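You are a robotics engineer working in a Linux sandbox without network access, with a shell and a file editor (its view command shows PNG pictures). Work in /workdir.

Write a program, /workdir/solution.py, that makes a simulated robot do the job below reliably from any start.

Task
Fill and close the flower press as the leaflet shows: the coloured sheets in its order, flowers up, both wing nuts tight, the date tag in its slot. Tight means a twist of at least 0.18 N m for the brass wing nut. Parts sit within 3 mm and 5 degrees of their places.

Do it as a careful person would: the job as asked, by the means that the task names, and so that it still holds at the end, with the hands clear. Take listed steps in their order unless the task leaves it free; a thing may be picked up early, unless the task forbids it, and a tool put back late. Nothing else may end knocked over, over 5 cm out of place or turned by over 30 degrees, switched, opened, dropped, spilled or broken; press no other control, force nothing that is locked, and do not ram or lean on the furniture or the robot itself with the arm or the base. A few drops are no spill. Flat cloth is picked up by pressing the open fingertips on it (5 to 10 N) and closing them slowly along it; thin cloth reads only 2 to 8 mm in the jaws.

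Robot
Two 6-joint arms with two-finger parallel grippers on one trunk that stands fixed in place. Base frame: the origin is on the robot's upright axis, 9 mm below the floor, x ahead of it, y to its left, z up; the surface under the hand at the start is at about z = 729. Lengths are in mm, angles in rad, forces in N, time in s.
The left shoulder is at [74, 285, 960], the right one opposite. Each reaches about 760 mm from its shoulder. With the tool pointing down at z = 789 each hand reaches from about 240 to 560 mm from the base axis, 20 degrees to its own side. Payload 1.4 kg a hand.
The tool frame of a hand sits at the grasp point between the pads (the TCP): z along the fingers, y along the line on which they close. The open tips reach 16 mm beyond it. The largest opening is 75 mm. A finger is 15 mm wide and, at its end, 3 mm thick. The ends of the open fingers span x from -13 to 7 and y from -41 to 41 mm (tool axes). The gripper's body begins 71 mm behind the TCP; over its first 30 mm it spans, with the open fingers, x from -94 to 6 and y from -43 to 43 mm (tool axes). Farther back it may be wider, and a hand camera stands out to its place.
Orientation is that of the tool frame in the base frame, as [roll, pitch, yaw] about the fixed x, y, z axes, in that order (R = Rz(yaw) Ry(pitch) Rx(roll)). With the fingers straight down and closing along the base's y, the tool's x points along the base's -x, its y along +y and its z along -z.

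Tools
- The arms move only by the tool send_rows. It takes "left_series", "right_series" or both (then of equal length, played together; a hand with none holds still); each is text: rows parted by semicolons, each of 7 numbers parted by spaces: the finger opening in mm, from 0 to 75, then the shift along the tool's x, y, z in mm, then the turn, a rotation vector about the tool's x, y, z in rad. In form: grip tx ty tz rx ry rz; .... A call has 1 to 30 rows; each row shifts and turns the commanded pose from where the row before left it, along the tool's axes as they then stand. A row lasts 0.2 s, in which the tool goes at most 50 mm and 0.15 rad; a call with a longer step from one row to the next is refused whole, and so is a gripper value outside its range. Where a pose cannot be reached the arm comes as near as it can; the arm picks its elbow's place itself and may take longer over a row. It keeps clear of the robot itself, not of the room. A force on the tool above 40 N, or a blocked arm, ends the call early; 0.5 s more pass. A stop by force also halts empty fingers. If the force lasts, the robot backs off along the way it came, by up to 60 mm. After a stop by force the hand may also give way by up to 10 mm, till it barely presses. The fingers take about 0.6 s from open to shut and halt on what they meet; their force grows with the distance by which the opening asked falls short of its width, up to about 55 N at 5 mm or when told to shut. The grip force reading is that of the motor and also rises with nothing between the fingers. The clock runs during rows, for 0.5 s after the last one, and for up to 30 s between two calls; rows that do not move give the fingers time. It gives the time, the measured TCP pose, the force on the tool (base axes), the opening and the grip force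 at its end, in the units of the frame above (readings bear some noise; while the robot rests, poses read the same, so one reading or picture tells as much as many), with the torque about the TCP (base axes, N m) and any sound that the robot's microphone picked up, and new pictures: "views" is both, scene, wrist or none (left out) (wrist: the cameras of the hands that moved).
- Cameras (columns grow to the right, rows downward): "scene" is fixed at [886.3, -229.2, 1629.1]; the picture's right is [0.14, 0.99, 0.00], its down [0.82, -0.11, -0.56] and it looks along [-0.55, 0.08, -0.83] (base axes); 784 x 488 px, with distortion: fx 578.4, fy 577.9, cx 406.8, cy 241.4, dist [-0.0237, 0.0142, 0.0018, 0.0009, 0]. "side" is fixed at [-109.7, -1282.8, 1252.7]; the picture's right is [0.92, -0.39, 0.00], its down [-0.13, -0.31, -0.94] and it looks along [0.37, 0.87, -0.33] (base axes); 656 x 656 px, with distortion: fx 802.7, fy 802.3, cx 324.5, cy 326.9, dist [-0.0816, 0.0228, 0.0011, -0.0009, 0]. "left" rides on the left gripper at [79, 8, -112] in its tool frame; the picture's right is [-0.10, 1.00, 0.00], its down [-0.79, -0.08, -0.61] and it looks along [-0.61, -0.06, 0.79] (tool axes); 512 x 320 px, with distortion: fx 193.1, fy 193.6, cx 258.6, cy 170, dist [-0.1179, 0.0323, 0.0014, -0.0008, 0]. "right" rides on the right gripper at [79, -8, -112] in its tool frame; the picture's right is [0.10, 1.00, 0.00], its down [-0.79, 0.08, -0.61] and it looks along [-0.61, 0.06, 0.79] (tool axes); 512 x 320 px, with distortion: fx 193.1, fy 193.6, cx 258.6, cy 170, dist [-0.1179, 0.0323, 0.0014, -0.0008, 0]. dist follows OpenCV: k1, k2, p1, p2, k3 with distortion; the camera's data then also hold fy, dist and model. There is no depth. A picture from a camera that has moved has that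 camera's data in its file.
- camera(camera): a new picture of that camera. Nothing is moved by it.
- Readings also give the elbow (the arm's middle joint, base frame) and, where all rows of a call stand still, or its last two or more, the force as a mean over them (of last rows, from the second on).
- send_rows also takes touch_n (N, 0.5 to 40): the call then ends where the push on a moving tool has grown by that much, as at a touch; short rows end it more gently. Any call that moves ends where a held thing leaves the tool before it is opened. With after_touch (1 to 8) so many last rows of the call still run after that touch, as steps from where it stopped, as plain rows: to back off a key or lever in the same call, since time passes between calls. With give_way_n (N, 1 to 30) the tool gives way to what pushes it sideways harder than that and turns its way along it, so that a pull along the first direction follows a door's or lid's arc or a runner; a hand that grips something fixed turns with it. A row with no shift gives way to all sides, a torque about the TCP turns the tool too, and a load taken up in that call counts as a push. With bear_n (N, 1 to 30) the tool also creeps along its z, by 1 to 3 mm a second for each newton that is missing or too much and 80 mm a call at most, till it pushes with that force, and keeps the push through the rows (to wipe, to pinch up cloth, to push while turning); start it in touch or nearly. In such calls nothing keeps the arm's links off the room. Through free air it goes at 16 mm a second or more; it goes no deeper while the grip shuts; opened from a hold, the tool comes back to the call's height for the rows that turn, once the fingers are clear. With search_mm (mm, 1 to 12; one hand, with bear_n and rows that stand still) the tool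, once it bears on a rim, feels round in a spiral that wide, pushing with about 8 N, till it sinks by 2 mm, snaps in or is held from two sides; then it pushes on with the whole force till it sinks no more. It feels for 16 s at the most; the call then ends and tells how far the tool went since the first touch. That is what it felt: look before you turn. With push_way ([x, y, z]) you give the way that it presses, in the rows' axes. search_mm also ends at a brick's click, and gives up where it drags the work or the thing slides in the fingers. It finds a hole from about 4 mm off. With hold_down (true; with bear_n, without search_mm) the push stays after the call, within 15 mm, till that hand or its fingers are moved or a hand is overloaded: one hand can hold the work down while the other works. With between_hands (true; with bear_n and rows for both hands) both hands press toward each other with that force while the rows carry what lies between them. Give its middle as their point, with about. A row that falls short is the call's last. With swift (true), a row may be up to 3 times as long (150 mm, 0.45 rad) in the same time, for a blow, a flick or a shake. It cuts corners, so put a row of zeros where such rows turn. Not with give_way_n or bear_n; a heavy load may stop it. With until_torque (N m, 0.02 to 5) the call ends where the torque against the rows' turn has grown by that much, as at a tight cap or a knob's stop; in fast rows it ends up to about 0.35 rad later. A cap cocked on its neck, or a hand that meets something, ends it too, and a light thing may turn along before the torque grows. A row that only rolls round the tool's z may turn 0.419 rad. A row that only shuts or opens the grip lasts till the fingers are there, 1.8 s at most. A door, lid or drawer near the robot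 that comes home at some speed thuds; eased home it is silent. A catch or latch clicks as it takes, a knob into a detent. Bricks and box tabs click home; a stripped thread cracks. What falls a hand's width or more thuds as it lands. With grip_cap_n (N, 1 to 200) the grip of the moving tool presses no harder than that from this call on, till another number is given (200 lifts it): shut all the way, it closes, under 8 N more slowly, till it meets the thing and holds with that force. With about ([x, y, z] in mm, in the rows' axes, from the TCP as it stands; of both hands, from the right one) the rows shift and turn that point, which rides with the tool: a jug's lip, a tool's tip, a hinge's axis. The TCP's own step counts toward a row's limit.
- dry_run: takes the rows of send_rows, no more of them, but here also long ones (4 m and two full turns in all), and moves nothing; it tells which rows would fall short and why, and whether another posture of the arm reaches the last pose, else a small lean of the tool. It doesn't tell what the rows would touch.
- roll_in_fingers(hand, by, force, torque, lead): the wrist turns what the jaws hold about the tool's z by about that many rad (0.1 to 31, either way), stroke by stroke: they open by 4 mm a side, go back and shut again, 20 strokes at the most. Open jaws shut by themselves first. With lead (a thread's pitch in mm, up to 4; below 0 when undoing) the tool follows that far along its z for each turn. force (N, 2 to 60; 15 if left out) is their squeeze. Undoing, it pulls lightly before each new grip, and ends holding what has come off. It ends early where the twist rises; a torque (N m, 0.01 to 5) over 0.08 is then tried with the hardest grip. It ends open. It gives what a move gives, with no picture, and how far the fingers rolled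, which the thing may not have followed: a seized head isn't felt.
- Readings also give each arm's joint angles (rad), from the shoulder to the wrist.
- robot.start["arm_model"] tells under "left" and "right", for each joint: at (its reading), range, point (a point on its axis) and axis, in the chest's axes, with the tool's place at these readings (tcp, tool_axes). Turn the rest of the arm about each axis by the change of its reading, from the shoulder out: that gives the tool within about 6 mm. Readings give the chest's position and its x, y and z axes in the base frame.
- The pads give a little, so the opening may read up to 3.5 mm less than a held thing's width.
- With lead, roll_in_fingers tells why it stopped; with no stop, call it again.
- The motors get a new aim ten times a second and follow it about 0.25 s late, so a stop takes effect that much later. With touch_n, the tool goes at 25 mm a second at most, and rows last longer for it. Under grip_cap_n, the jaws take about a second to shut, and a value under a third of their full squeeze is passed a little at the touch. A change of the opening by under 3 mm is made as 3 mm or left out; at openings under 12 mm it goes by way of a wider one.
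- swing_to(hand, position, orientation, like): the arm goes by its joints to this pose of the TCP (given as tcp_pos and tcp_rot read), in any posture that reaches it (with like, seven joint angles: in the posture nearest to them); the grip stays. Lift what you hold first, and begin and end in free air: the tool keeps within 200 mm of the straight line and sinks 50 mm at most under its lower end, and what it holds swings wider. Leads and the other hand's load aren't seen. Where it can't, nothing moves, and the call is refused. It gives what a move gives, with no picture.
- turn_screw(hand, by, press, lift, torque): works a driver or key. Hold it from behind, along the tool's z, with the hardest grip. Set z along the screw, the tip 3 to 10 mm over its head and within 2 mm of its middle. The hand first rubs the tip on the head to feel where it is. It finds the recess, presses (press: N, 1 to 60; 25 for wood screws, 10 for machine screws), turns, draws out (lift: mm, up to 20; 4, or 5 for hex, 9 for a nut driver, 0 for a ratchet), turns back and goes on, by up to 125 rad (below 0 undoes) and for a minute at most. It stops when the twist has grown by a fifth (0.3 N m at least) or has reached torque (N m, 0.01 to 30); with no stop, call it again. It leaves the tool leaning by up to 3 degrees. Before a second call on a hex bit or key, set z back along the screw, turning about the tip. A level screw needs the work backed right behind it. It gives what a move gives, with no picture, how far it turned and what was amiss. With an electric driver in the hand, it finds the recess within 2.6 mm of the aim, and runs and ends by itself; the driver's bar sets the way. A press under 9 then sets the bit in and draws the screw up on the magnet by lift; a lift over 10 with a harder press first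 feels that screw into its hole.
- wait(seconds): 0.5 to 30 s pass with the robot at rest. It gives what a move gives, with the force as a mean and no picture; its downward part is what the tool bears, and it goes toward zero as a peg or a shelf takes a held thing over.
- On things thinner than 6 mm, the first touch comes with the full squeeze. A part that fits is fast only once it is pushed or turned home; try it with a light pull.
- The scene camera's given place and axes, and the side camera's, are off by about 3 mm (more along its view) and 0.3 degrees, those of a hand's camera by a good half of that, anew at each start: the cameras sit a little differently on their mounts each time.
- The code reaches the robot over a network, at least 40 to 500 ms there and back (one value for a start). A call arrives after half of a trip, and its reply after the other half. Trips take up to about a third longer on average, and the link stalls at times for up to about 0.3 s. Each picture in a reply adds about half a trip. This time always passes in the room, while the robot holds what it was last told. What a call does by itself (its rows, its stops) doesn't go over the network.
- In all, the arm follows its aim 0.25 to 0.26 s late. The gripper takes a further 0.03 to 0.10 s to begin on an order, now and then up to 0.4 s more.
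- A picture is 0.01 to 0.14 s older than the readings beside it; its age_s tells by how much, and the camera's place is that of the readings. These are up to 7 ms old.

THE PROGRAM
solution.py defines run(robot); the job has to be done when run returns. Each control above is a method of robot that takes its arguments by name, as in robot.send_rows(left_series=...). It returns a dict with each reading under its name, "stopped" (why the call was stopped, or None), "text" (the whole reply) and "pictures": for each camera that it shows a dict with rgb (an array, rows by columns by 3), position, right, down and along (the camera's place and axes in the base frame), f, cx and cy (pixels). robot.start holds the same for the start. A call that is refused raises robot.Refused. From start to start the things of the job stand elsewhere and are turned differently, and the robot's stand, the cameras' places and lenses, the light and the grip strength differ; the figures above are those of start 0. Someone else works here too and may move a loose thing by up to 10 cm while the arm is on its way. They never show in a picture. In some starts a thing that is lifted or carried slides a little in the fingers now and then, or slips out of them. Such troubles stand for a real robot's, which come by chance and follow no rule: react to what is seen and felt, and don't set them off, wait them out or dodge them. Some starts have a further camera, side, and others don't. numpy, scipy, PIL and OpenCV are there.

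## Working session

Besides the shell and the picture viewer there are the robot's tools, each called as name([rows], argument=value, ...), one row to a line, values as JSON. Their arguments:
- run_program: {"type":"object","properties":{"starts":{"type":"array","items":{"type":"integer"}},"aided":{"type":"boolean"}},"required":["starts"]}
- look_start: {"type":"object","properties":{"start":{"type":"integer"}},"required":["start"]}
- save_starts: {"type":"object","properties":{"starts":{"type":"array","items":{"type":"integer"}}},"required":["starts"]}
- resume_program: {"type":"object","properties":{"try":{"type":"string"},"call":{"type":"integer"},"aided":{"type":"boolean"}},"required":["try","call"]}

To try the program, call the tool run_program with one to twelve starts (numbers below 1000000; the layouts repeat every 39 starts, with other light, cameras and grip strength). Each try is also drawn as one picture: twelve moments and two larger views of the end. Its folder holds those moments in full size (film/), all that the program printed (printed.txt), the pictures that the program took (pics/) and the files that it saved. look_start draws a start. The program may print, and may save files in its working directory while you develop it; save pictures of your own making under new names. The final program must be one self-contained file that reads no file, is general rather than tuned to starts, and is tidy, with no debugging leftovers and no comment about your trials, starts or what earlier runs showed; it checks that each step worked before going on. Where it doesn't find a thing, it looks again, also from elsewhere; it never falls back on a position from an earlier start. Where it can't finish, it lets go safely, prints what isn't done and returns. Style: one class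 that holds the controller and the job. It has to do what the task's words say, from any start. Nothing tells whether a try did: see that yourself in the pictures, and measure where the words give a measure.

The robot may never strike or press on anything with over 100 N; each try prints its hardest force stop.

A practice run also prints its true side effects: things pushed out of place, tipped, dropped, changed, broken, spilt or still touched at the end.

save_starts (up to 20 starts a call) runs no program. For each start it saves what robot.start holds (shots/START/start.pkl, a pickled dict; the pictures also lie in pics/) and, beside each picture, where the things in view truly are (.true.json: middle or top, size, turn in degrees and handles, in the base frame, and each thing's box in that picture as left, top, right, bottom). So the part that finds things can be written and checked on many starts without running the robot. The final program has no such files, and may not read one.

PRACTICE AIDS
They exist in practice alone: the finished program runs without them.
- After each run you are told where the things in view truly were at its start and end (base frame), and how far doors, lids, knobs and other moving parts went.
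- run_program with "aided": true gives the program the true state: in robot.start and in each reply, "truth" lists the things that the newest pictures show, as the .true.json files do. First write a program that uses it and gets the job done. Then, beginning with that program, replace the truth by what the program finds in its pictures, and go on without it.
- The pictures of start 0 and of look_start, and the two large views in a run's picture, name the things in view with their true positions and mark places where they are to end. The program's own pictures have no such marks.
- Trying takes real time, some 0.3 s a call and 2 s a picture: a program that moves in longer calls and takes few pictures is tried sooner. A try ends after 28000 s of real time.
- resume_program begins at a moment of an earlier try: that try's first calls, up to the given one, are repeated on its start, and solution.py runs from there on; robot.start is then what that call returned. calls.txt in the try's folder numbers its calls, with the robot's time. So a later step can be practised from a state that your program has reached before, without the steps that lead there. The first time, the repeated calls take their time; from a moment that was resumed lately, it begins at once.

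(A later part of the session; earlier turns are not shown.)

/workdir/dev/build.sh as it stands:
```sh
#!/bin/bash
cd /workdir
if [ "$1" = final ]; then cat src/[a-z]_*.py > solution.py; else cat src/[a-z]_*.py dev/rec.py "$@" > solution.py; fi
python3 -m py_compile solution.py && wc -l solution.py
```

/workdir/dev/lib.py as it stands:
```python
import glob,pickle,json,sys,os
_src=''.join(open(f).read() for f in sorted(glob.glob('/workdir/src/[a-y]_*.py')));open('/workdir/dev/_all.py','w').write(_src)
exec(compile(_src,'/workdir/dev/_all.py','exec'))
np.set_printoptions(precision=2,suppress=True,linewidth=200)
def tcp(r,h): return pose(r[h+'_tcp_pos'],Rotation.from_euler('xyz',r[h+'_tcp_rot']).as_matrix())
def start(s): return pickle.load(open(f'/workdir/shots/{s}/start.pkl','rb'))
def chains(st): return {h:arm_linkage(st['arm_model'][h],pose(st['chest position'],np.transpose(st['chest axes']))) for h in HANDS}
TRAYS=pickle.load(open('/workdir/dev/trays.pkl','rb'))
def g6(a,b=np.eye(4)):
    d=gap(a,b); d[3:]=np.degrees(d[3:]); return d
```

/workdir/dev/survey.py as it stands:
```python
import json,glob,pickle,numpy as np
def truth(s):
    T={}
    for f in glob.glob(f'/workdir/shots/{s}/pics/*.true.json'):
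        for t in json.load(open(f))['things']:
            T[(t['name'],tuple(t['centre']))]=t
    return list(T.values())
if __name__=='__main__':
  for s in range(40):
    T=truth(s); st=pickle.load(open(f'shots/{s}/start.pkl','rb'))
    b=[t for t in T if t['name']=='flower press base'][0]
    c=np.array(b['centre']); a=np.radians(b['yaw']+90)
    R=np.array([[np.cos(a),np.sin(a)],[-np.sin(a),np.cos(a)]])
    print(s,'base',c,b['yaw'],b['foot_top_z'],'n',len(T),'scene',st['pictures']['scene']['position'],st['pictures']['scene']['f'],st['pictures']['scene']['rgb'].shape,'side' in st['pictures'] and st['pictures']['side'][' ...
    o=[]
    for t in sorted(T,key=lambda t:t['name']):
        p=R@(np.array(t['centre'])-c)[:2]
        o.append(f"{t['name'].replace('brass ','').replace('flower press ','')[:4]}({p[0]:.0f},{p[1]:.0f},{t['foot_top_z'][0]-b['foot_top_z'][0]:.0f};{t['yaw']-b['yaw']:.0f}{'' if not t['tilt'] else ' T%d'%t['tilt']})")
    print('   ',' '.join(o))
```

```bash
cd /workdir && cat src/f_plan.py; cat dev/hook.py dev/t_plan.py dev/short.py
```

```text
    # ------------------------------------------------------------ planning

    @staticmethod
    def holds(part, rough):
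        """Where a part can be held: cost, point, closing line, width, depths of the fingertips under
        the point, and the depth at which they are flush with the part's underside."""
        x_axis, y_axis, z_axis = part.pose[:3, :3].T
        half = part.high[2] / 2
        if part.kind in PLATES:
            holds = [(abs(y) / 30, (0, y, half), x_axis, 2 * part.high[0], (half + 5, half + 3, half), half)
                     for y in (0, 30, -30, 69, -69)]
        elif part.kind == "washer":
            holds = [(0, (0, 0, half), x_axis * np.cos(a) + y_axis * np.sin(a), 22, (4.5, half), half)
                     for a in rad(np.arange(0, 180, 30))] + [(6, (0, 0, half), z_axis, 3, (2,), None)] * rough
        elif part.kind == "tag":
            holds = [(0, (0, 0, 40), x_axis, 4, (10,), None), (3, (0, 0, 34), y_axis, 34, (8, 2), 2)]
        else:
            flush = carry(part.pose, WING_TIPS)[2] - corners_of(part)[:, 2].min()
            holds = [(0, WING_TIPS, y_axis, 30.3, (7.5, 5, 3.5) if flush > 7 else (flush,), flush)]
            holds += [(1, (0, 0, 4.5), x_axis, 11.5, (3.5, 2, 0.5), None), (2, (0, 0, 4.5), z_axis, 9, (4.5, 3, 1.5), None),
                      (5, (0, 12, 11), x_axis, 2, (2.5, 1), None), (5, (0, -12, 11), x_axis, 2, (2.5, 1), None)] * rough
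        return [(cost, carry(part.pose, point), *rest) for cost, point, *rest in holds]

    @staticmethod
    def attitudes(axis, slack):
        """Attitudes of the hand whose closing line is along an axis, or off it by multiples of the
        slack: (cost, yaw, pitch, lean), and the yaw and the lean that match the axis."""
        yaw, slope = np.arctan2(-axis[0], axis[1]), -np.arcsin(np.clip(axis[2], -1, 1))
        leans = [(4 * abs(k), slope + k * rad(0.75 * slack or 4.5)) for k in range(-2, 3) if abs(slope) < 0.7]
        leans += [(0.5, 0.0)] if 0.1 < abs(slope) < max(0.4, rad(2.2 * slack)) else []
        for pitch, (cost, lean), k in product((0, 12, -12, 24, -24, 34, -33, 44), leans, range(-2, 3) if slack else (0,)):
            yield (cost + (pitch / 20) ** 2 + 4 * lean ** 2 + 1.5 * k ** 2, yaw + k * rad(slack), rad(pitch), lean), yaw, slope

    def grasps(self, part, most, rough):
        """Ways to take a part up to a cost, the handiest first, and shuffled the more the oftener it
        went wrong. Rough ones serve to lay it elsewhere: the fingers may turn it as they shut."""
        found = []
        for (cost, point, axis, width, unders, flush), side in product(self.holds(part, rough), (1, -1)):
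            for (extra, *turn), yaw, slope in self.attitudes(side * axis, rough * (15 if width < 20 else 5)):
                settled = (yaw, turn[1], slope) if rough and width < 20 else turn
                if rough:
                    tilt = self.standing(inv(hand_down(point, *settled)) @ part.pose)[1]
                    extra += 8 * tilt if tilt < 0.7 and (unders[0] != flush or turn[1] < 0) else TWO_STEPS
                for k, play, aside in product(range(len(unders)), (14, 8), (0, 2.5, -2.5) if rough else (0,)):
                    found.append((cost + extra + 1.5 * k + (14 - play) / 2 + abs(aside),
                                  point, tuple(turn), settled, unders[k], aside, width, play, unders[k] == flush))
        found = sorted((grasp for grasp in found if grasp[0] <= most),
                       key=lambda grasp: grasp[0] + self.random.uniform(0, part.mishaps))
        for _, point, turn, settled, under, aside, width, play, flush in found:
            tool, held = (grip_pose(point, *angles, under) @ pose((aside, 0, 0)) for angles in (turn, settled))
            yield SimpleNamespace(
                part=part, grasp=inv(part.pose) @ tool, hold=inv(held) @ part.pose, turn=turn, rough=rough,
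                width=width, opening=min(width + play, 75), flush=flush, press=2 * (flush and under < 4.5))

    def can_work(self, arm, tool, opening):
        return (self.margin(arm, tool, opening) > 0.06 and self.margin(arm, raised(tool, 22), opening) > 0.04
                and self.way_out(arm, tool, opening) is not None)

    def picks(self, part, most=np.inf, rough=False):
        """The grasps up to a cost that a hand has room and reach for, as the part lies."""
        arms = sorted(self.arms, key=lambda arm: norm(self.shoulder(arm) - part.pose[:3, 3]))
        done = set()
        for plan in self.grasps(part, most, rough):
            tool = part.pose @ plan.grasp
            for arm in arms:
                if (arm.name, plan.turn) in done:
                    continue
                if self.margin(arm, tool, plan.opening) > 0.06:
                    if not all(self.clear(raised(tool, 2 * plan.flush), gape, part) for gape in (plan.opening, plan.width)):
                        break
                    if self.can_work(arm, tool, plan.opening):
                        yield SimpleNamespace(arm=arm, **vars(plan))
                if rough:
                    done.add((arm.name, plan.turn))

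    def plan_fitting(self, part, seat, mouth, most=np.inf):
        """A pick with which the same hand can bring the part down over its seat from the height
        of the mouth, or None."""
        if part.kind == "nut" and tilt_of(part.pose) > 0.1:
            return None
        if part.kind in ("washer", "nut"):
            turns = [flat(0, 0, 0, yaw) for yaw in rad(np.arange(0, 360, 30))]
        else:
            turns = [flat(0, 0, 0, yaw) for yaw in ((0, np.pi) if part.kind == "spacer" or tilt_of(part.pose) > 1 else (0,))]
        if part.kind in ("sheet", "spacer") and most == np.inf:
            turns += [pose(turn=(0, lean, 0)) for lean in (-0.08, 0.08)]
        for plan in self.picks(part, most):
            tools = [at_height(seat, mouth) @ turn @ plan.grasp for turn in turns]
            ease = lambda tool: (min(self.margin(plan.arm, tool, plan.opening), 0.3) - 5 * tilt_of(tool @ inv(plan.grasp))
                                 - 0.05 * norm(gap(tool, part.pose @ plan.grasp)[3:]))
            for tool in sorted(tools, key=ease, reverse=True):
                if self.can_work(plan.arm, tool, plan.opening) and self.clear(raised(tool, -11), plan.opening, part):
                    plan.over = tool @ inv(plan.grasp)
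                    return plan
        return None

    @contextmanager
    def supposing(self, part, frame):
        before, part.pose = part.pose, frame
        try:
            yield
        finally:
            part.pose = before

    def free_spots(self, arm, part):
        """Bare places on the tray, those in easy reach first."""
        spots = np.array([(x, y, 0.0) for x in range(-130, 131, 50) for y in np.outer((RACK_Y, 150, 115), (1, -1)).flat])
        around = box_points((-28, -28, 7), (28, 28, 12), 4)
        spots = [spot for spot in spots if self.room(spot + around, part).min() > 2]
        return sorted(spots, key=lambda spot: abs(norm((spot - self.shoulder(arm))[:2]) - 340) - 0.2 * arm.side * spot[1])[:3]

    @staticmethod
    def standing(hold):
        """The hand's pitch at which a part so held is the most upright and level, and its tilt then."""
        pitches = rad(np.arange(-34, 47, 2))
        ups = -np.c_[np.sin(pitches), 0 * pitches, np.cos(pitches)] @ hold[:3, :3]
        tilts = np.arccos(np.clip(ups[:, 2], -1, 1))
        best = np.argmin(tilts + 0.5 * abs(ups[:, 1]) + 0.1 * abs(pitches))
        return pitches[best], tilts[best]

    def plan_relay(self, part, most=np.inf):
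        """A pick and a pose on the tray, in easy reach, where a small part then stands upright, or
        else lies so that it can be stood up next; or None."""
        for plan in islice(self.picks(part, most, rough=True), 8):
            pitch, tilt = self.standing(plan.hold)
            for spot, yaw in product(self.free_spots(plan.arm, part), (0, 30, -30, 60, -60, 90, -90)):
                frame = pose(spot, (hand_down(spot, rad(yaw), pitch) @ plan.hold)[:3, :3])
                plan.over = raised(frame, 1.5 - corners_of(part, frame)[:, 2].min())
                tool = plan.over @ inv(plan.hold)
                if self.can_work(plan.arm, tool, plan.opening) and self.clear(tool, plan.opening, part):
                    hinge = np.cross((0, 0, 1), frame[:3, 2])
                    fallen = nudge(frame, np.r_[0, 0, 0, hinge * max(1.66 - tilt, 0) / max(norm(hinge), 0.1)])
                    with self.supposing(part, raised(fallen, -corners_of(part, fallen)[:, 2].min())):
                        if tilt < 0.7 or self.plan_relay(part, TWO_STEPS / 2):
                            return plan
        return None

    def drag_length(self, part, way, seat, mouth):
        """How far a plate is to slide along its rails to be easy to take, or else can slide."""
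        ahead = box_points((0, part.low[1], 1), (12, part.high[1], 1), 4) * (way, 1, 1)
        length = 0
        while length < 220:
            frame = nudge(part.pose, (way * (length + 4), 0))
            level = flat(*frame[:3, 3], wrap(yaw_of(frame), np.pi))
            if self.room(carry(level, ahead + (way * part.high[0], 0, 0)), part).min() < 0.5 or not self.borne(part, frame, 8 * way):
                break
            length += 4
            with self.supposing(part, nudge(frame, (-12 * way, 0))):
                if length % 20 == 0 and self.plan_fitting(part, seat, mouth, 2):
                    break
        return length

    def borne(self, part, frame, x):
        """Whether a plate at this pose has a support on both sides, so far ahead of its middle."""
        line = carry(nudge(frame, (x, 0)), box_points((0, part.low[1], 0), (0, part.high[1], 0), 4))
        return all(half.min() < 1 for half in np.array_split(self.room(line, part), 2))

    def plan_drag(self, part, seat, mouth):
        """A way to slide a plate into reach with the shut fingers resting on it, or None."""
        way = 1 if carry(self.tray, part.pose[:3, 3])[0] < BEAM[1, 0] + 120 else -1
        step = np.array([way * self.drag_length(part, way, seat, mouth), 0, 0])
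        end = nudge(part.pose, step)
        x = next((x for x in (15 * way, 8 * way, 0) if self.borne(part, end, x + 10 * way)), -6 * way)
        slants = ((30, 0), (40, 0), (35, 90), (35, -90), (45, 90), (45, -90), (52, 90), (52, -90), (-24, 0), (-34, 0), (0, 90))
        for (tilt, roll), aside, arm in product(slants if norm(step) >= 8 else (), (0, 30), self.arms):
            point = carry(part.pose, (0, 0, part.high[2])) + (x, aside * arm.side, 0)
            out = point + step / 2 - self.shoulder(arm)
            tool = hand_down(point, np.arctan2(out[1], out[0]), rad(tilt)) @ pose(turn=(0, 0, rad(roll)))
            points = carry(tool, hand_points(0)[0])
            tool = nudge(tool, point - points[points[:, 2] < points[:, 2].min() + 0.1].mean(0))
            if all(self.can_work(arm, t, 0) and self.clear(t, 0, part) for t in (tool, nudge(tool, step))):
                return SimpleNamespace(arm=arm, part=part, grasp=inv(part.pose) @ tool, opening=0, press=3, step=step)
        return None

    def plan_stroke(self, nut):
        """An arm, its grasp on the nut's wing tips, and the nut's yaw before and after a stroke. Pitched
        by 12 degrees, the wrist stays over the stud; where that is too far out, the hand leans and
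        makes shorter strokes."""
        found = []
        for arm, pitch, lean, twin in product(self.arms, (12, 24, 34, 44), (0, 6, -6, 12, -12, 18, -18), (-1, 0, 1)):
            grasp = grip_pose(WING_TIPS, 0, rad(pitch), rad(lean), 7.5 - abs(lean) / 6)
            yaws = wrap(yaw_of(nut.pose), np.pi) + twin * np.pi - rad(np.arange(0, 181, 10))
            reaches = lambda tool: min(self.margin(arm, raised(tool, z), WINGS_OPEN) for z in (0, 20)) > 0.04
            tools = list(takewhile(reaches, (flat(*nut.pose[:3, 3], yaw) @ grasp for yaw in yaws)))
            if len(tools) > 2:
                merit = np.log(len(tools) - 1) - (pitch - 12) / 60 - (lean / 16) ** 2 - abs(lean) / 40 - arm.parked / 2
                found.append((merit, tools, arm, grasp, yaws[0], yaws[len(tools) - 1]))
        for _, tools, arm, *stroke in sorted(found, key=lambda plan: -plan[0]):
            if all(self.clear(tool, WINGS_OPEN, nut) and self.way_out(arm, tool, WINGS_OPEN) for tool in tools):
                return arm, *stroke
        raise RuntimeError("no hand can turn the nut")
import os, functools
_out = open('dbg.txt', 'w')
def _P(s, *a): print('%d t%.0f' % (s.robot.n + getattr(s, 'n0', 0), s.reply.get('t', 0)), *a, file=_out, flush=True)
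def _f(v): return '[' + ' '.join('%.1f' % x for x in v) + ']'
def _tool(T):
    y, l, p = Rotation.from_matrix(T[:3, :3]).as_euler('ZXY', degrees=True); return _f(np.r_[T[:3, 3], y, wrap(180 - p, 360), -l])
def _wrap(name, after=None, before=None):
    f = getattr(FlowerPress, name)
    def g(s, *a, **k):
        if before: before(s, *a, **k)
        try: r = f(s, *a, **k)
        except RuntimeError as e: _P(s, '!!', name, e); raise
        if after: after(s, r, *a, **k)
        return r
    setattr(FlowerPress, name, g)
def _state(s): return {k: v for k, v in vars(s).items() if k not in ('robot', 'reply', 'fixed', 'boxes')}
def _look(s, v, arm):
    _P(s, ' look', arm.name[0], _tool(v.tool), 'n%d %.2f' % (v.fit.found, v.fit.share), 'inn', _f(-v.fit.step[:3]), 'o%.1f' % arm.opening, 'F', _f(arm.force), 'tz%.2f' % arm.torque[2])
    pickle.dump((dict({k: x for k, x in vars(v).items() if k not in ('smooth', 'free')}, arm=arm.name, mount=arm.mount, hold=arm.hold), [(p.kind, p.colour, p.pose, p.state) for p in s.parts], s.stack_top), open('v%04d.pkl' % s.robot.n, 'wb'))
def _save(s, *a, **k):
    _P(s, '=====', a[0] if isinstance(a[0], str) else 'tighten'); pickle.dump(_state(s), open('s%04d.pkl' % (s.robot.n + getattr(s, 'n0', 0)), 'wb'))
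_wrap('look', _look)
_wrap('refit', lambda s, r, p, v, sp, wide=False: _P(s, '   refit' + 'W' * wide, p.name, _f(g6(p.pose)), 'n%d %.2f' % (p.fit.found, p.fit.share), 'step', _f(np.r_[p.fit.step[:3], np.degrees(p.fit.step[3:])])) if p.state != 'lost' or np.ndim(sp) > 1 or sp[3] != .2 else 0)
_wrap('advance', before=lambda s, p, *a: _save(s, p.name)); _wrap('tighten', before=_save)
_wrap('approach', before=lambda s, p: _P(s, 'approach', p.arm.name, p.part.name, _tool(p.part.pose @ p.grasp), p.opening, getattr(p, 'step', '')))
_wrap('insert', before=lambda s, p, seat: _P(s, 'insert', _tool(p.over @ p.grasp)))
_wrap('shift', before=lambda s, a, st, *x, **k: _P(s, '  shift', _f(st)))
_wrap('set_grip', lambda s, r, a, o, *x: _P(s, '  grip', o, a.opening, s.reply[a.name + '_grasp_force'], 'tz%.2f' % a.torque[2]), lambda s, a, o, *x: _P(s, '  pre-open', _tool(s.where(a)), 'F', _f(a.force), 'T', a.torque) if o else 0)
_wrap('is_seated', lambda s, r, _, p, *a: _P(s, 'seated', r, _f(g6(p.pose))))
_wrap('find', before=lambda s, p, *a: _P(s, 'find', p.name))
_wrap('traces', lambda s, r, *a: _P(s, '  traces', *map(_f, r[:4])))
_wrap('recognise', lambda s, r, p, *a: _P(s, 'recognise', r, p.name, _f(g6(p.pose)), 'tilt %.0f' % np.degrees(tilt_of(p.pose))))

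def _resume(robot, blob, n0):
    import base64, zlib
    s = FlowerPress.__new__(FlowerPress); vars(s).update(pickle.loads(zlib.decompress(base64.b64decode(blob))))
    s.robot, s.reply, s.fixed, s.boxes, s.n0 = robot, robot.start, tray_edges(), tray_boxes(), 0
    for p in s.parts: vars(p).update({**vars(p), **vars(new_part(p.kind, p.colour, p.pose, p.state))})
    if not hasattr(s, 'todo'): s.todo = list(LEAFLET_ORDER[sum(p.state == 'placed' for p in s.parts) - 1:])
    FlowerPress.survey = lambda s: None
    return s
from lib import *
from survey import truth
import time
def world(n):
    s=FlowerPress(SimpleNamespace(start=start(n)));s.tray=TRAYS[n]
    for k,f in rack_places(): s.parts.append(new_part(k,'wood' if k!='sheet' else SHEET_COLOURS[RACK_X.index(f[0,3])],f))
    s.parts+=[new_part('base','wood',flat(0,0,0),'placed'),new_part('tag','red',flat(-113,0,0))]+[new_part('washer','brass',flat(-113,y,9)) for y in(55,-55)]
    for t in truth(n):
        if 'nut' in t['name']:
            tl=t['tilt'];R=Rotation.from_euler('ZXY',[t['yaw']+90,13 if tl==96 else tl if tl<60 else 0,tl if tl>60 else 0],degrees=True).as_matrix()
            p=new_part('nut','brass',inv(s.tray)@pose(t['centre'],R)@pose((0,0,-7.5)))
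            if 0<tl<60 and p.pose[0,2]>0: p.pose=about(middle_of(p),np.r_[0,0,0,0,0,np.pi])@p.pose
            z=corners_of(p)[:,2].min();p.pose=raised(p.pose,(0 if z>-4 else -9)-z);s.parts.append(p)
    return s
def desc(p):
    T=p.part.pose@p.grasp;y,l,pi=Rotation.from_matrix(T[:3,:3]).as_euler('ZXY',degrees=True)
    return '%s%.0f/%.0f/%.0f'%(p.arm.name[0],y,wrap(180-pi,360),l)+('/o%.0f'%carry(p.grasp,(0,0,10))[1] if p.part.kind in PLATES else '')
if __name__=='__main__':
  for n in map(int,sys.argv[1:]):
    s=world(n);z=BASE_TOP;o=[];t0=time.time()
    def do(part,seat,mouth):
        for k in range(4):
            p=s.plan_fitting(part,seat,mouth,3.9 if part.kind in PLATES else np.inf)
            if not p and part.kind in PLATES:
                d=s.plan_drag(part,seat,mouth)
                if d: o.append('D%d:%s'%(d.step[0],desc(d)));part.pose=nudge(part.pose,d.step);continue
                p=s.plan_fitting(part,seat,mouth)
            if p:
                d=desc(p)
                u=[abs(float(x.strip('olr'))) for x in d.split('/')]
                if u[1]>30 or u[2]>1: o.append(part.name[:3]+':'+d)
                break
            if part.kind in PLATES: o.append('**FAIL '+part.name);break
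            p=s.plan_relay(part)
            if not p: o.append('**FAIL '+part.name);break
            o.append('R%.0f:%s'%(np.degrees(tilt_of(p.over)),desc(p)));part.pose=flat(*p.over[:2,3],0,yaw_of(p.over)) if tilt_of(p.over)<.8 else raised(p.over,-1)
        part.pose,part.state=seat,'placed'
    for name in LEAFLET_ORDER[:10]:
        part=min((p for p in s.parts if p.name==name and p.state=='loose'),key=lambda p:p.pose[0,3]);do(part,flat(0,0,z),STUD_TOP);z+=part.high[2]
    for kind,dz in(('washer',0),('nut',7)):
        for y in(78,-78): do(max((p for p in s.parts if p.name==kind and p.state=='loose'),key=lambda p:p.pose[1,3]),flat(0,y,z+dz),STUD_TOP)
    do(s.parts[11],flat(0,0,z-10),z)
    print(n,'%.0fs'%(time.time()-t0),' '.join(o),flush=True)

def experiment(robot):
    s = FlowerPress(robot); s.todo = ['nut', 'nut']
    _sv = FlowerPress.survey
    def sv(s):
        _sv(s); _room = FlowerPress.room
        FlowerPress.room = lambda s, p, but=None, most=10: np.minimum(_room(s, p, but, most), box_distance(p, np.array((-30, -100, 0)), np.array((30, 100, 53))))
    FlowerPress.survey = sv
    def tg(s, nut):
        if not hasattr(nut, 'done'): s.stroke(nut); nut.done = 1
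    FlowerPress.tighten = tg
    s.run()
```

```bash
cd /workdir/dev && nproc && cat rec.py && (seq 0 38 | OMP_NUM_THREADS=1 OPENBLAS_NUM_THREADS=1 xargs -P 4 -n 5 timeout 550 python3 t_plan.py) 2>&1 | sort -n
```

```text
2


# ---- development only
import pickle, time, traceback
np.set_printoptions(precision=2, suppress=True, linewidth=200)
def g6(a, b=np.eye(4)):
    d = gap(a, b); d[3:] = np.degrees(d[3:]); return d
def _strip(r):
    r = dict(r); r['pictures'] = {k: {a: b for a, b in p.items() if a != 'rgb'} for k, p in r.get('pictures', {}).items()}; return r
class Rec:
    def __init__(s, robot):
        s.r = robot; s.start = robot.start; s.Refused = robot.Refused; s.log = [('start', {}, _strip(robot.start))]; s.n = 0; s.spent = 0
    def __getattr__(s, name):
        def call(**kw):
            s.n += 1; t = time.time()
            try: r = getattr(s.r, name)(**kw)
            except s.Refused as e:
                s.log.append((name, kw, str(e))); raise
            s.spent += time.time() - t
            s.log.append((name, kw, _strip(r)))
            if r.get('stopped'): print('  STOP', s.n, r['stopped'])
            return r
        return call
_run = run
def run(robot):
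    r = Rec(robot); t = time.time()
    try: globals().get('experiment', _run)(r)
    except Exception: print(traceback.format_exc()[-700:])
    finally:
        pickle.dump(r.log, open('log.pkl', 'wb')); print('calls', r.n, 'real %.0f s, of it robot %.0f s' % (time.time() - t, r.spent))
0 5s D-100:l-23/30/0/o-1 nut:r74/34/-4
1 9s D-80:r6/30/0/o0 D-16:l-30/30/-0/o-2 D-80:l-6/30/0/o-0 D-92:l-119/0/35/o-0 top:l90/-33/0/o62 R4:l2/12/0
2 20s spa:l-90/34/0/o-0 spa:l-90/34/0/o-0 D-100:r-0/30/0/o-0 D-16:r24/30/0/o1 D-220:l-14/30/0/o-1 spa:l-90/34/0/o-0 D-92:r113/0/-35/o1 top:r-90/-12/4/o-68 nut:l-86/44/-0
3 2s R0:r-46/-12/12
4 19s pin:r90/34/0/o0 spa:l-90/34/0/o-30 D-112:r7/30/0/o0 D-16:l-25/30/0/o29 spa:l90/-24/-4/o68 D-120:l-4/30/-0/o-0 **FAIL top R1:r-0/12/0 tag:l-90/34/0
5 10s D-140:l-19/30/0/o-1 D-60:r-6/30/0/o-0 D-220:l-17/40/0/o-0 D-80:r20/30/0/o1
6 4s top:l-90/34/0/o29 R0:l-4/-24/0
7 4s D-20:r-8/30/0/o-0 D-40:r19/30/0/o1 nut:r78/24/-4
8 5s D-40:r24/30/0/o1 R90:l-147/34/0 R20:l-90/-24/0
9 3s D-60:l-31/30/0/o-2 R74:l-4/-12/-0 R16:l35/24/0
10 12s D-80:r-2/30/0/o-0 D-220:l-15/30/0/o-1 D-92:r112/0/-35/o1
11 1s 
12 4s R0:l4/-12/0
13 15s D-20:r0/30/0/o0 D-112:r0/30/0/o0 D-16:l-32/30/0/o28 D-220:l-13/30/0/o-1 D-92:r110/0/-35/o-29 top:l90/-33/0/o62
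14 2s nut:l22/0/-4
15 1s 
16 4s D-100:r6/30/0/o0 D-20:l-5/30/0/o-0 D-92:l-27/30/0/o29 nut:r-7/34/0
17 5s R0:l41/-24/0
18 3s D-80:r-4/30/0/o-0 D-92:l-39/40/0/o-1
19 11s D-100:l-26/30/0/o-1 D-60:r-9/30/0/o-0 D-180:l-23/30/0/o-1 D-80:r17/30/0/o1 nut:r49/12/-4
20 4s D-40:r-2/30/0/o-0 D-40:l-14/30/0/o-1 D-60:r24/30/0/o1 nut:l17/34/0
21 11s D-120:l-17/30/0/o-1 D-40:r-4/30/0/o-0 D-220:l-16/40/0/o-0 D-60:r22/30/0/o1
22 12s D-80:r-1/30/0/o-0 D-220:l-14/30/0/o-1 D-92:r114/0/-35/o1 R1:l-3/0/0
23 4s D-120:l-19/30/0/o-1 nut:r5/0/-4
24 1s 
25 9s D-120:l-22/30/0/o-1 D-80:r-9/30/0/o-0 D-200:l-20/40/0/o-1 D-92:r14/30/0/o-29 R73:r164/0/0 R15:r-0/-12/0
26 16s D-24:r4/30/0/o0 D-112:r4/40/0/o0 D-16:l-32/30/0/o-2 D-80:l-8/30/0/o-0 **FAIL top nut:l-32/34/0
27 5s D-20:l-4/30/0/o-0 D-92:l-27/30/0/o29 R74:l-10/-12/0 R16:l120/-12/0
28 3s D-120:l-21/30/0/o-1
29 2s D-80:r-2/30/0/o-0 D-92:l-37/40/0/o-1 R62:r20/0/0 R6:r-113/-12/0
30 6s D24:r-6/-24/0/o0 nut:l-95/12/-9 R0:r-29/-24/0
31 7s D-40:r10/30/0/o1 D-80:l-2/30/0/o-0 D-92:r31/40/0/o-29 nut:r95/44/-4
32 4s D-60:l-1/30/0/o-0 D-92:r34/30/0/o-28
33 2s D-60:r27/30/0/o1 R51:l5/34/0 R5:l30/12/0
34 5s D-40:r2/30/0/o0 D-60:l-36/30/0/o-2 R90:l-143/34/0 R20:l-90/-24/0 nut:r-44/-12/9
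35 5s spa:l-90/34/0/o-0 D-180:l-17/30/0/o-1 nut:r-63/34/0
36 5s D-100:l-19/30/0/o-1 D-40:r-6/30/0/o-0 D-200:l-18/40/0/o-0 D-60:r20/30/0/o1 R0:r70/34/0
37 1s D-40:l-6/30/0/o-0 D-80:r33/30/0/o2 nut:r75/34/0
38 2s D-20:r6/30/0/o0 D-20:l-6/30/0/o-0 D-92:l-29/30/0/o29 R61:l-2/-12/0 R3:l3/-12/-4
```

```bash
cd /workdir && cat src/b_vision.py
```

```text
# ---------------------------------------------------------------- pictures and edges

# Pictures are balanced so that the tray is of this grey; colours are given relative to it.
GREY = 60.0
COLOURS = {"wood": (1.53, 1.11, 0.8), "pale": (1.58, 1.29, 1.03), "yellow": (1.67, 1.48, 0.9),
           "green": (1.28, 1.51, 1.2), "pink": (1.76, 1.22, 1.51), "blue": (1.23, 1.42, 1.85),
           "red": (0.87, 0.32, 0.31), "brass": (1.02, 0.77, 0.31), "light": (1.5, 1.5, 1.5), "dark": (0.3, 0.3, 0.3)}


def view_of(picture):
    rgb = np.asarray(picture["rgb"], np.float32)
    free = np.zeros(rgb.shape[:2], np.float32)
    free[4:-4, 4:-4] = 1
    axes = np.transpose([picture["right"], picture["down"], picture["along"]])
    return SimpleNamespace(
        smooth=cv2.GaussianBlur(rgb, (0, 0), 0.7), free=free,
        pose=pose(picture["position"], Rotation.from_matrix(axes).as_matrix()),
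        focal=np.array([picture["f"], picture.get("fy", picture["f"])]),
        centre=np.array([picture["cx"], picture["cy"]]),
        lens=np.array(picture.get("dist", np.zeros(5)), float))


def project(view, points):
    """Pixels of points; those behind the camera or far to its side go off the picture."""
    local = (np.asarray(points, float) - view.pose[:3, 3]) @ view.pose[:3, :3]
    depth = np.maximum(local[..., 2], np.hypot(local[..., 0], local[..., 1]) / 2.6 + 1e-6)
    x, y = local[..., 0] / depth, local[..., 1] / depth
    k1, k2, p1, p2, k3 = view.lens
    r = x * x + y * y
    gain = 1 + r * (k1 + r * (k2 + r * k3))
    return np.stack([x * gain + 2 * p1 * x * y + p2 * (r + 2 * x * x),
                     y * gain + p1 * (r + 2 * y * y) + 2 * p2 * x * y], -1) * view.focal + view.centre


def on_level(view, pixels, z):
    """Where the rays through these pixels meet the level z."""
    matrix = np.array([[view.focal[0], 0, view.centre[0]], [0, view.focal[1], view.centre[1]], [0, 0, 1]])
    plain = cv2.undistortPointsIter(np.reshape(pixels, (-1, 1, 2)).astype(float), matrix, view.lens,
                                    None, None, (cv2.TERM_CRITERIA_COUNT, 20, 0))[:, 0]
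    rays = np.c_[plain, np.ones(len(plain))] @ view.pose[:3, :3].T
    return view.pose[:3, 3] + rays * (z - view.pose[2, 3]) / np.minimum(rays[:, 2:], -1e-3)


def sample(image, pixels):
    shape = pixels.shape[:-1]
    grid = np.clip(pixels, -9, 9999).astype(np.float32).reshape(shape[0], -1, 2)
    return cv2.remap(image, grid, None, cv2.INTER_LINEAR).reshape(shape + image.shape[2:])


def hue_distance(colours, wanted):
    return norm((colours + 2) / (colours.sum(-1, keepdims=True) + 6) - wanted / wanted.sum(-1, keepdims=True), axis=-1)


def edge_line(points, colour, side=0.0, face=(0, 0, 1), step=4.0, trim=1.5):
    """Samples along the rim of a face, which lies to the left of the line. A row holds the place,
    the tangent, the outward way, the colour and the height of the wall under the rim."""
    points, rows = np.asarray(points, float), []
    for a, b in zip(points[:-1], points[1:]):
        length = norm(b - a)
        along = (b - a) / length
        count = max(1, int((length - 2 * trim) / step + 0.437))
        for s in trim + (np.arange(count) + 0.5) / count * (length - 2 * trim):
            rows.append(np.r_[a + along * s, along, np.cross(along, face), COLOURS[colour], side])
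    return np.array(rows)


def level_line(points, z, colour, side=0.0, **spacing):
    return edge_line([(x, y, z) for x, y in points], colour, side, **spacing)


def rectangle(x0, x1, y0, y1):
    return [(x1, y0), (x1, y1), (x0, y1), (x0, y0), (x1, y0)]


def circle(radius, count, x=0.0, y=0.0):
    angles = np.linspace(0, 2 * np.pi, count + 1)
    return np.c_[np.cos(angles), np.sin(angles)] * radius / np.cos(np.pi / count) + (x, y)


def carry_edges(frame, edges):
    out = edges.copy()
    out[:, :9] = (edges[:, :9].reshape(-1, 3) @ frame[:3, :3].T).reshape(-1, 9)
    out[:, :3] += frame[:3, 3]
    return out


def outline(view, frame, pieces, colour):
    """Edge samples along the outline of convex bodies as this camera sees them."""
    corners = [carry(frame, piece) for piece in pieces]
    pixels = [project(view, points).astype(np.float32) for points in corners]
    orders = [cv2.convexHull(p, clockwise=True, returnPoints=False)[:, 0] for p in pixels]
    toward = view.pose[:3, 3] - frame[:3, 3]
    lines = []
    for k, order in enumerate(orders):
        edges = edge_line(corners[k][np.r_[order, order[0]]], colour, face=toward / norm(toward), step=1.5, trim=0)
        others = [pixels[j][orders[j]] for j in range(len(pieces)) if j != k]
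        lines.append(edges[[all(cv2.pointPolygonTest(hull, tuple(beside), True) < -0.5 for hull in others)
                            for beside in project(view, edges[:, :3] + edges[:, 6:9])]])
    return np.vstack(lines)


def window(view, marks, place, size):
    """A small picture of the marks around a place, and the view that goes with it."""
    scale = 36 * ((place - view.pose[:3, 3]) @ view.pose[:3, 2]) / (size * view.focal[0])
    offset = 32 - scale * project(view, place)
    zoomed = SimpleNamespace(pose=view.pose, lens=view.lens, focal=view.focal * scale, centre=view.centre * scale + offset)
    return zoomed, cv2.warpAffine(marks, np.c_[np.eye(2) * scale, offset], (64, 64))


def covered(view, marks, frame, pieces):
    """The sum of the marks under the silhouette of convex bodies."""
    mask = np.zeros(marks.shape, np.uint8)
    for piece in pieces:
        corners = np.clip(project(view, carry(frame, piece)) * 16, -1e5, 1e5).astype(np.int32)
        cv2.fillConvexPoly(mask, cv2.convexHull(corners), 1, shift=4)
    return (marks * mask).sum()


def hidden_by(eye, points, frame, low, high):
    """Which points a box hides from the eye."""
    start = carry(inv(frame), eye)
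    ray = carry(inv(frame), points) - start + 1e-9
    a, b = (low - start) / ray, (high - start) / ray
    enter, leave = np.minimum(a, b).max(1), np.maximum(a, b).min(1)
    return (enter < leave) & (enter < 1) & (leave > 0)


def edge_pixels(view, edges):
    """Pixels and outward normals of edge samples, how far each is to be trusted, and its flow: the
    pixels that it goes along its normal for each mm along x, y and z."""
    pixels = project(view, edges[:, :3])
    slope = np.stack([project(view, edges[:, :3] + 0.01 * axis) - pixels for axis in np.eye(3)], 2) * 100
    along = np.einsum("nij,nj->ni", slope, edges[:, 3:6])
    length = norm(along, axis=1) + 1e-9
    normals = along[:, ::-1] * (1, -1) / length[:, None]
    normals *= np.sign(np.einsum("ni,nij,nj->n", normals, slope, edges[:, 6:9]))[:, None]
    flow = np.einsum("ni,nij->nj", normals, slope)
    wall = np.clip(-flow[:, 2] * edges[:, 12], 0, 3)
    trust = (sample(view.free, pixels) > 0.99) * np.minimum(length, 1) / (1 + wall ** 2)
    return pixels, normals, trust, flow


def edge_slopes(view, edges, pixels, normals, offsets):
    """How sharply each sample's colour ends, at offsets half a pixel apart along its normal."""
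    offsets = np.r_[offsets[0] - 0.5, offsets, offsets[-1] + 0.5]
    line = pixels[:, None] + offsets[:, None] * normals[:, None]
    across = (normals[:, ::-1] * (1, -1))[:, None]
    colours = sum(sample(view.smooth, line + k * across) for k in (-1.2, 0, 1.2)) / 3
    change, wanted = colours[:, :-2] - colours[:, 2:], edges[:, None, 9:12]
    fading = (change * (wanted - 0.9)).sum(2) / norm(wanted - 0.9, axis=2)
    hue = hue_distance(colours, wanted)
    slopes = np.minimum(norm(change, axis=2), 2 * np.maximum(fading, (hue[:, 2:] - hue[:, :-2]) * colours[:, 1:-1].sum(2)))
    # Shiny brass is bright or dark by turns, but always yellower than what lies behind it.
    on_dark = np.clip((45 - colours[:, -1:].mean(2)) / 15, 0, 1)
    yellower = change @ (0.1, 0.6, -1) + on_dark * (change @ (0.5, 0.2, 0))
    return np.where((wanted == COLOURS["brass"]).all(2), yellower, slopes)


def edge_offsets(view, edges, pixels, normals, reach):
    """The offset and the strength (0 to 1) of the best edge near each sample."""
    offsets = np.arange(-reach - 0.5, reach + 0.51, 0.5)
    slopes = edge_slopes(view, edges, pixels, normals, offsets)
    before, here, after = slopes[:, :-2], slopes[:, 1:-1], slopes[:, 2:]
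    score = here * ((here >= before) & (here > after)) * np.exp(-0.5 * (offsets[1:-1] / reach) ** 2)
    best = np.arange(len(edges)), score.argmax(1)
    bend = np.minimum(before[best] - 2 * here[best] + after[best], -1e-6)
    fine = np.clip(0.25 * (before[best] - after[best]) / bend, -0.5, 0.5)
    return offsets[best[1] + 1] + fine, np.clip((score[best] - 2) / 6, 0, 1)


def about(pivot, step):
    """The motion that turns about a pivot and shifts."""
    return pose(np.add(pivot, step[:3]), step[3:6]) @ pose(np.negative(pivot))


def fit_edges(sights, pivot, spread, reaches=(6, 4, 2.5, 2, 2), start=np.zeros(6)):
    """Moves edges rigidly onto what (view, edges) pairs show. spread holds the standard deviations,
    or the covariance, of the shift and of the turn about the pivot."""
    spread = np.asarray(spread, float)
    prior = np.eye(7) / 0.1 ** 2
    prior[:6, :6] = inv(spread) if spread.ndim == 2 else np.diag(spread ** -2)
    state = np.r_[start, 0.0]  # The last entry is how far blur swells all outlines, in pixels.
    for reach in reaches:
        motion, parts = about(pivot, state), []
        for view, edges in sights:
            if len(edges):
                edges = carry_edges(motion, edges)
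                pixels, normals, trust, flow = edge_pixels(view, edges)
                offset, strength = edge_offsets(view, edges, pixels + state[6] * normals, normals, reach)
                lever = edges[:, :3] - pivot - state[:3]
                parts.append(np.c_[flow, np.cross(lever, flow), np.ones(len(flow)), offset, strength, trust])
        rows = np.vstack(parts + [np.zeros((1, 10))])
        jacobian, (offset, strength, trust) = rows[:, :7], rows[:, 7:].T
        step = np.zeros(7)
        for k in range(8):
            width = max(0.8, 0.6 * reach * 0.8 ** k)
            weight = trust * strength / (1 + ((offset - jacobian @ step) / width) ** 2) ** 2
            weight /= max(0.5, reach / 4) ** 2
            information = jacobian.T @ (jacobian * weight[:, None])
            step = np.linalg.solve(information + prior, jacobian.T @ (weight * offset) - prior @ state)
        state = state + step
    found = (trust * (strength > 0.1) * (abs(offset - jacobian @ step) < 1)).sum()
    return SimpleNamespace(step=state[:6], motion=about(pivot, state), found=found, seen=trust.sum(),
                           share=found / max(trust.sum(), 1e-6), swell=state[6],
                           covariance=inv(information + prior)[:6, :6])


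def best_start(sights, pivot, steps, reach):
    """Of some small steps, the one that lays the edges best onto the picture's."""
    score = np.zeros(len(steps))
    offsets = np.arange(-reach, reach + 0.1, 0.5)
    for view, edges in sights:
        pixels, normals, trust, flow = edge_pixels(view, edges)
        use = np.flatnonzero(trust > 0)
        use = use[::len(use) // 400 + 1]
        if len(use):
            slopes = np.clip(edge_slopes(view, edges[use], pixels[use], normals[use], offsets) - 2, 0, 8)
            slopes = cv2.GaussianBlur(slopes, (21, 1), 4)
            slopes[:, [0, -1]] = 0
            jacobian = np.c_[flow[use], np.cross(edges[use, :3] - pivot, flow[use])]
            index = np.clip(2 * (jacobian @ steps.T + reach) + 0.5, 0, len(offsets) - 1).astype(int)
            score += np.take_along_axis(slopes, index, 1).sum(0)
    return steps[score.argmax()]
```

```bash
cd /workdir && dev/build.sh dev/hook.py
```

```text
1733 solution.py
```

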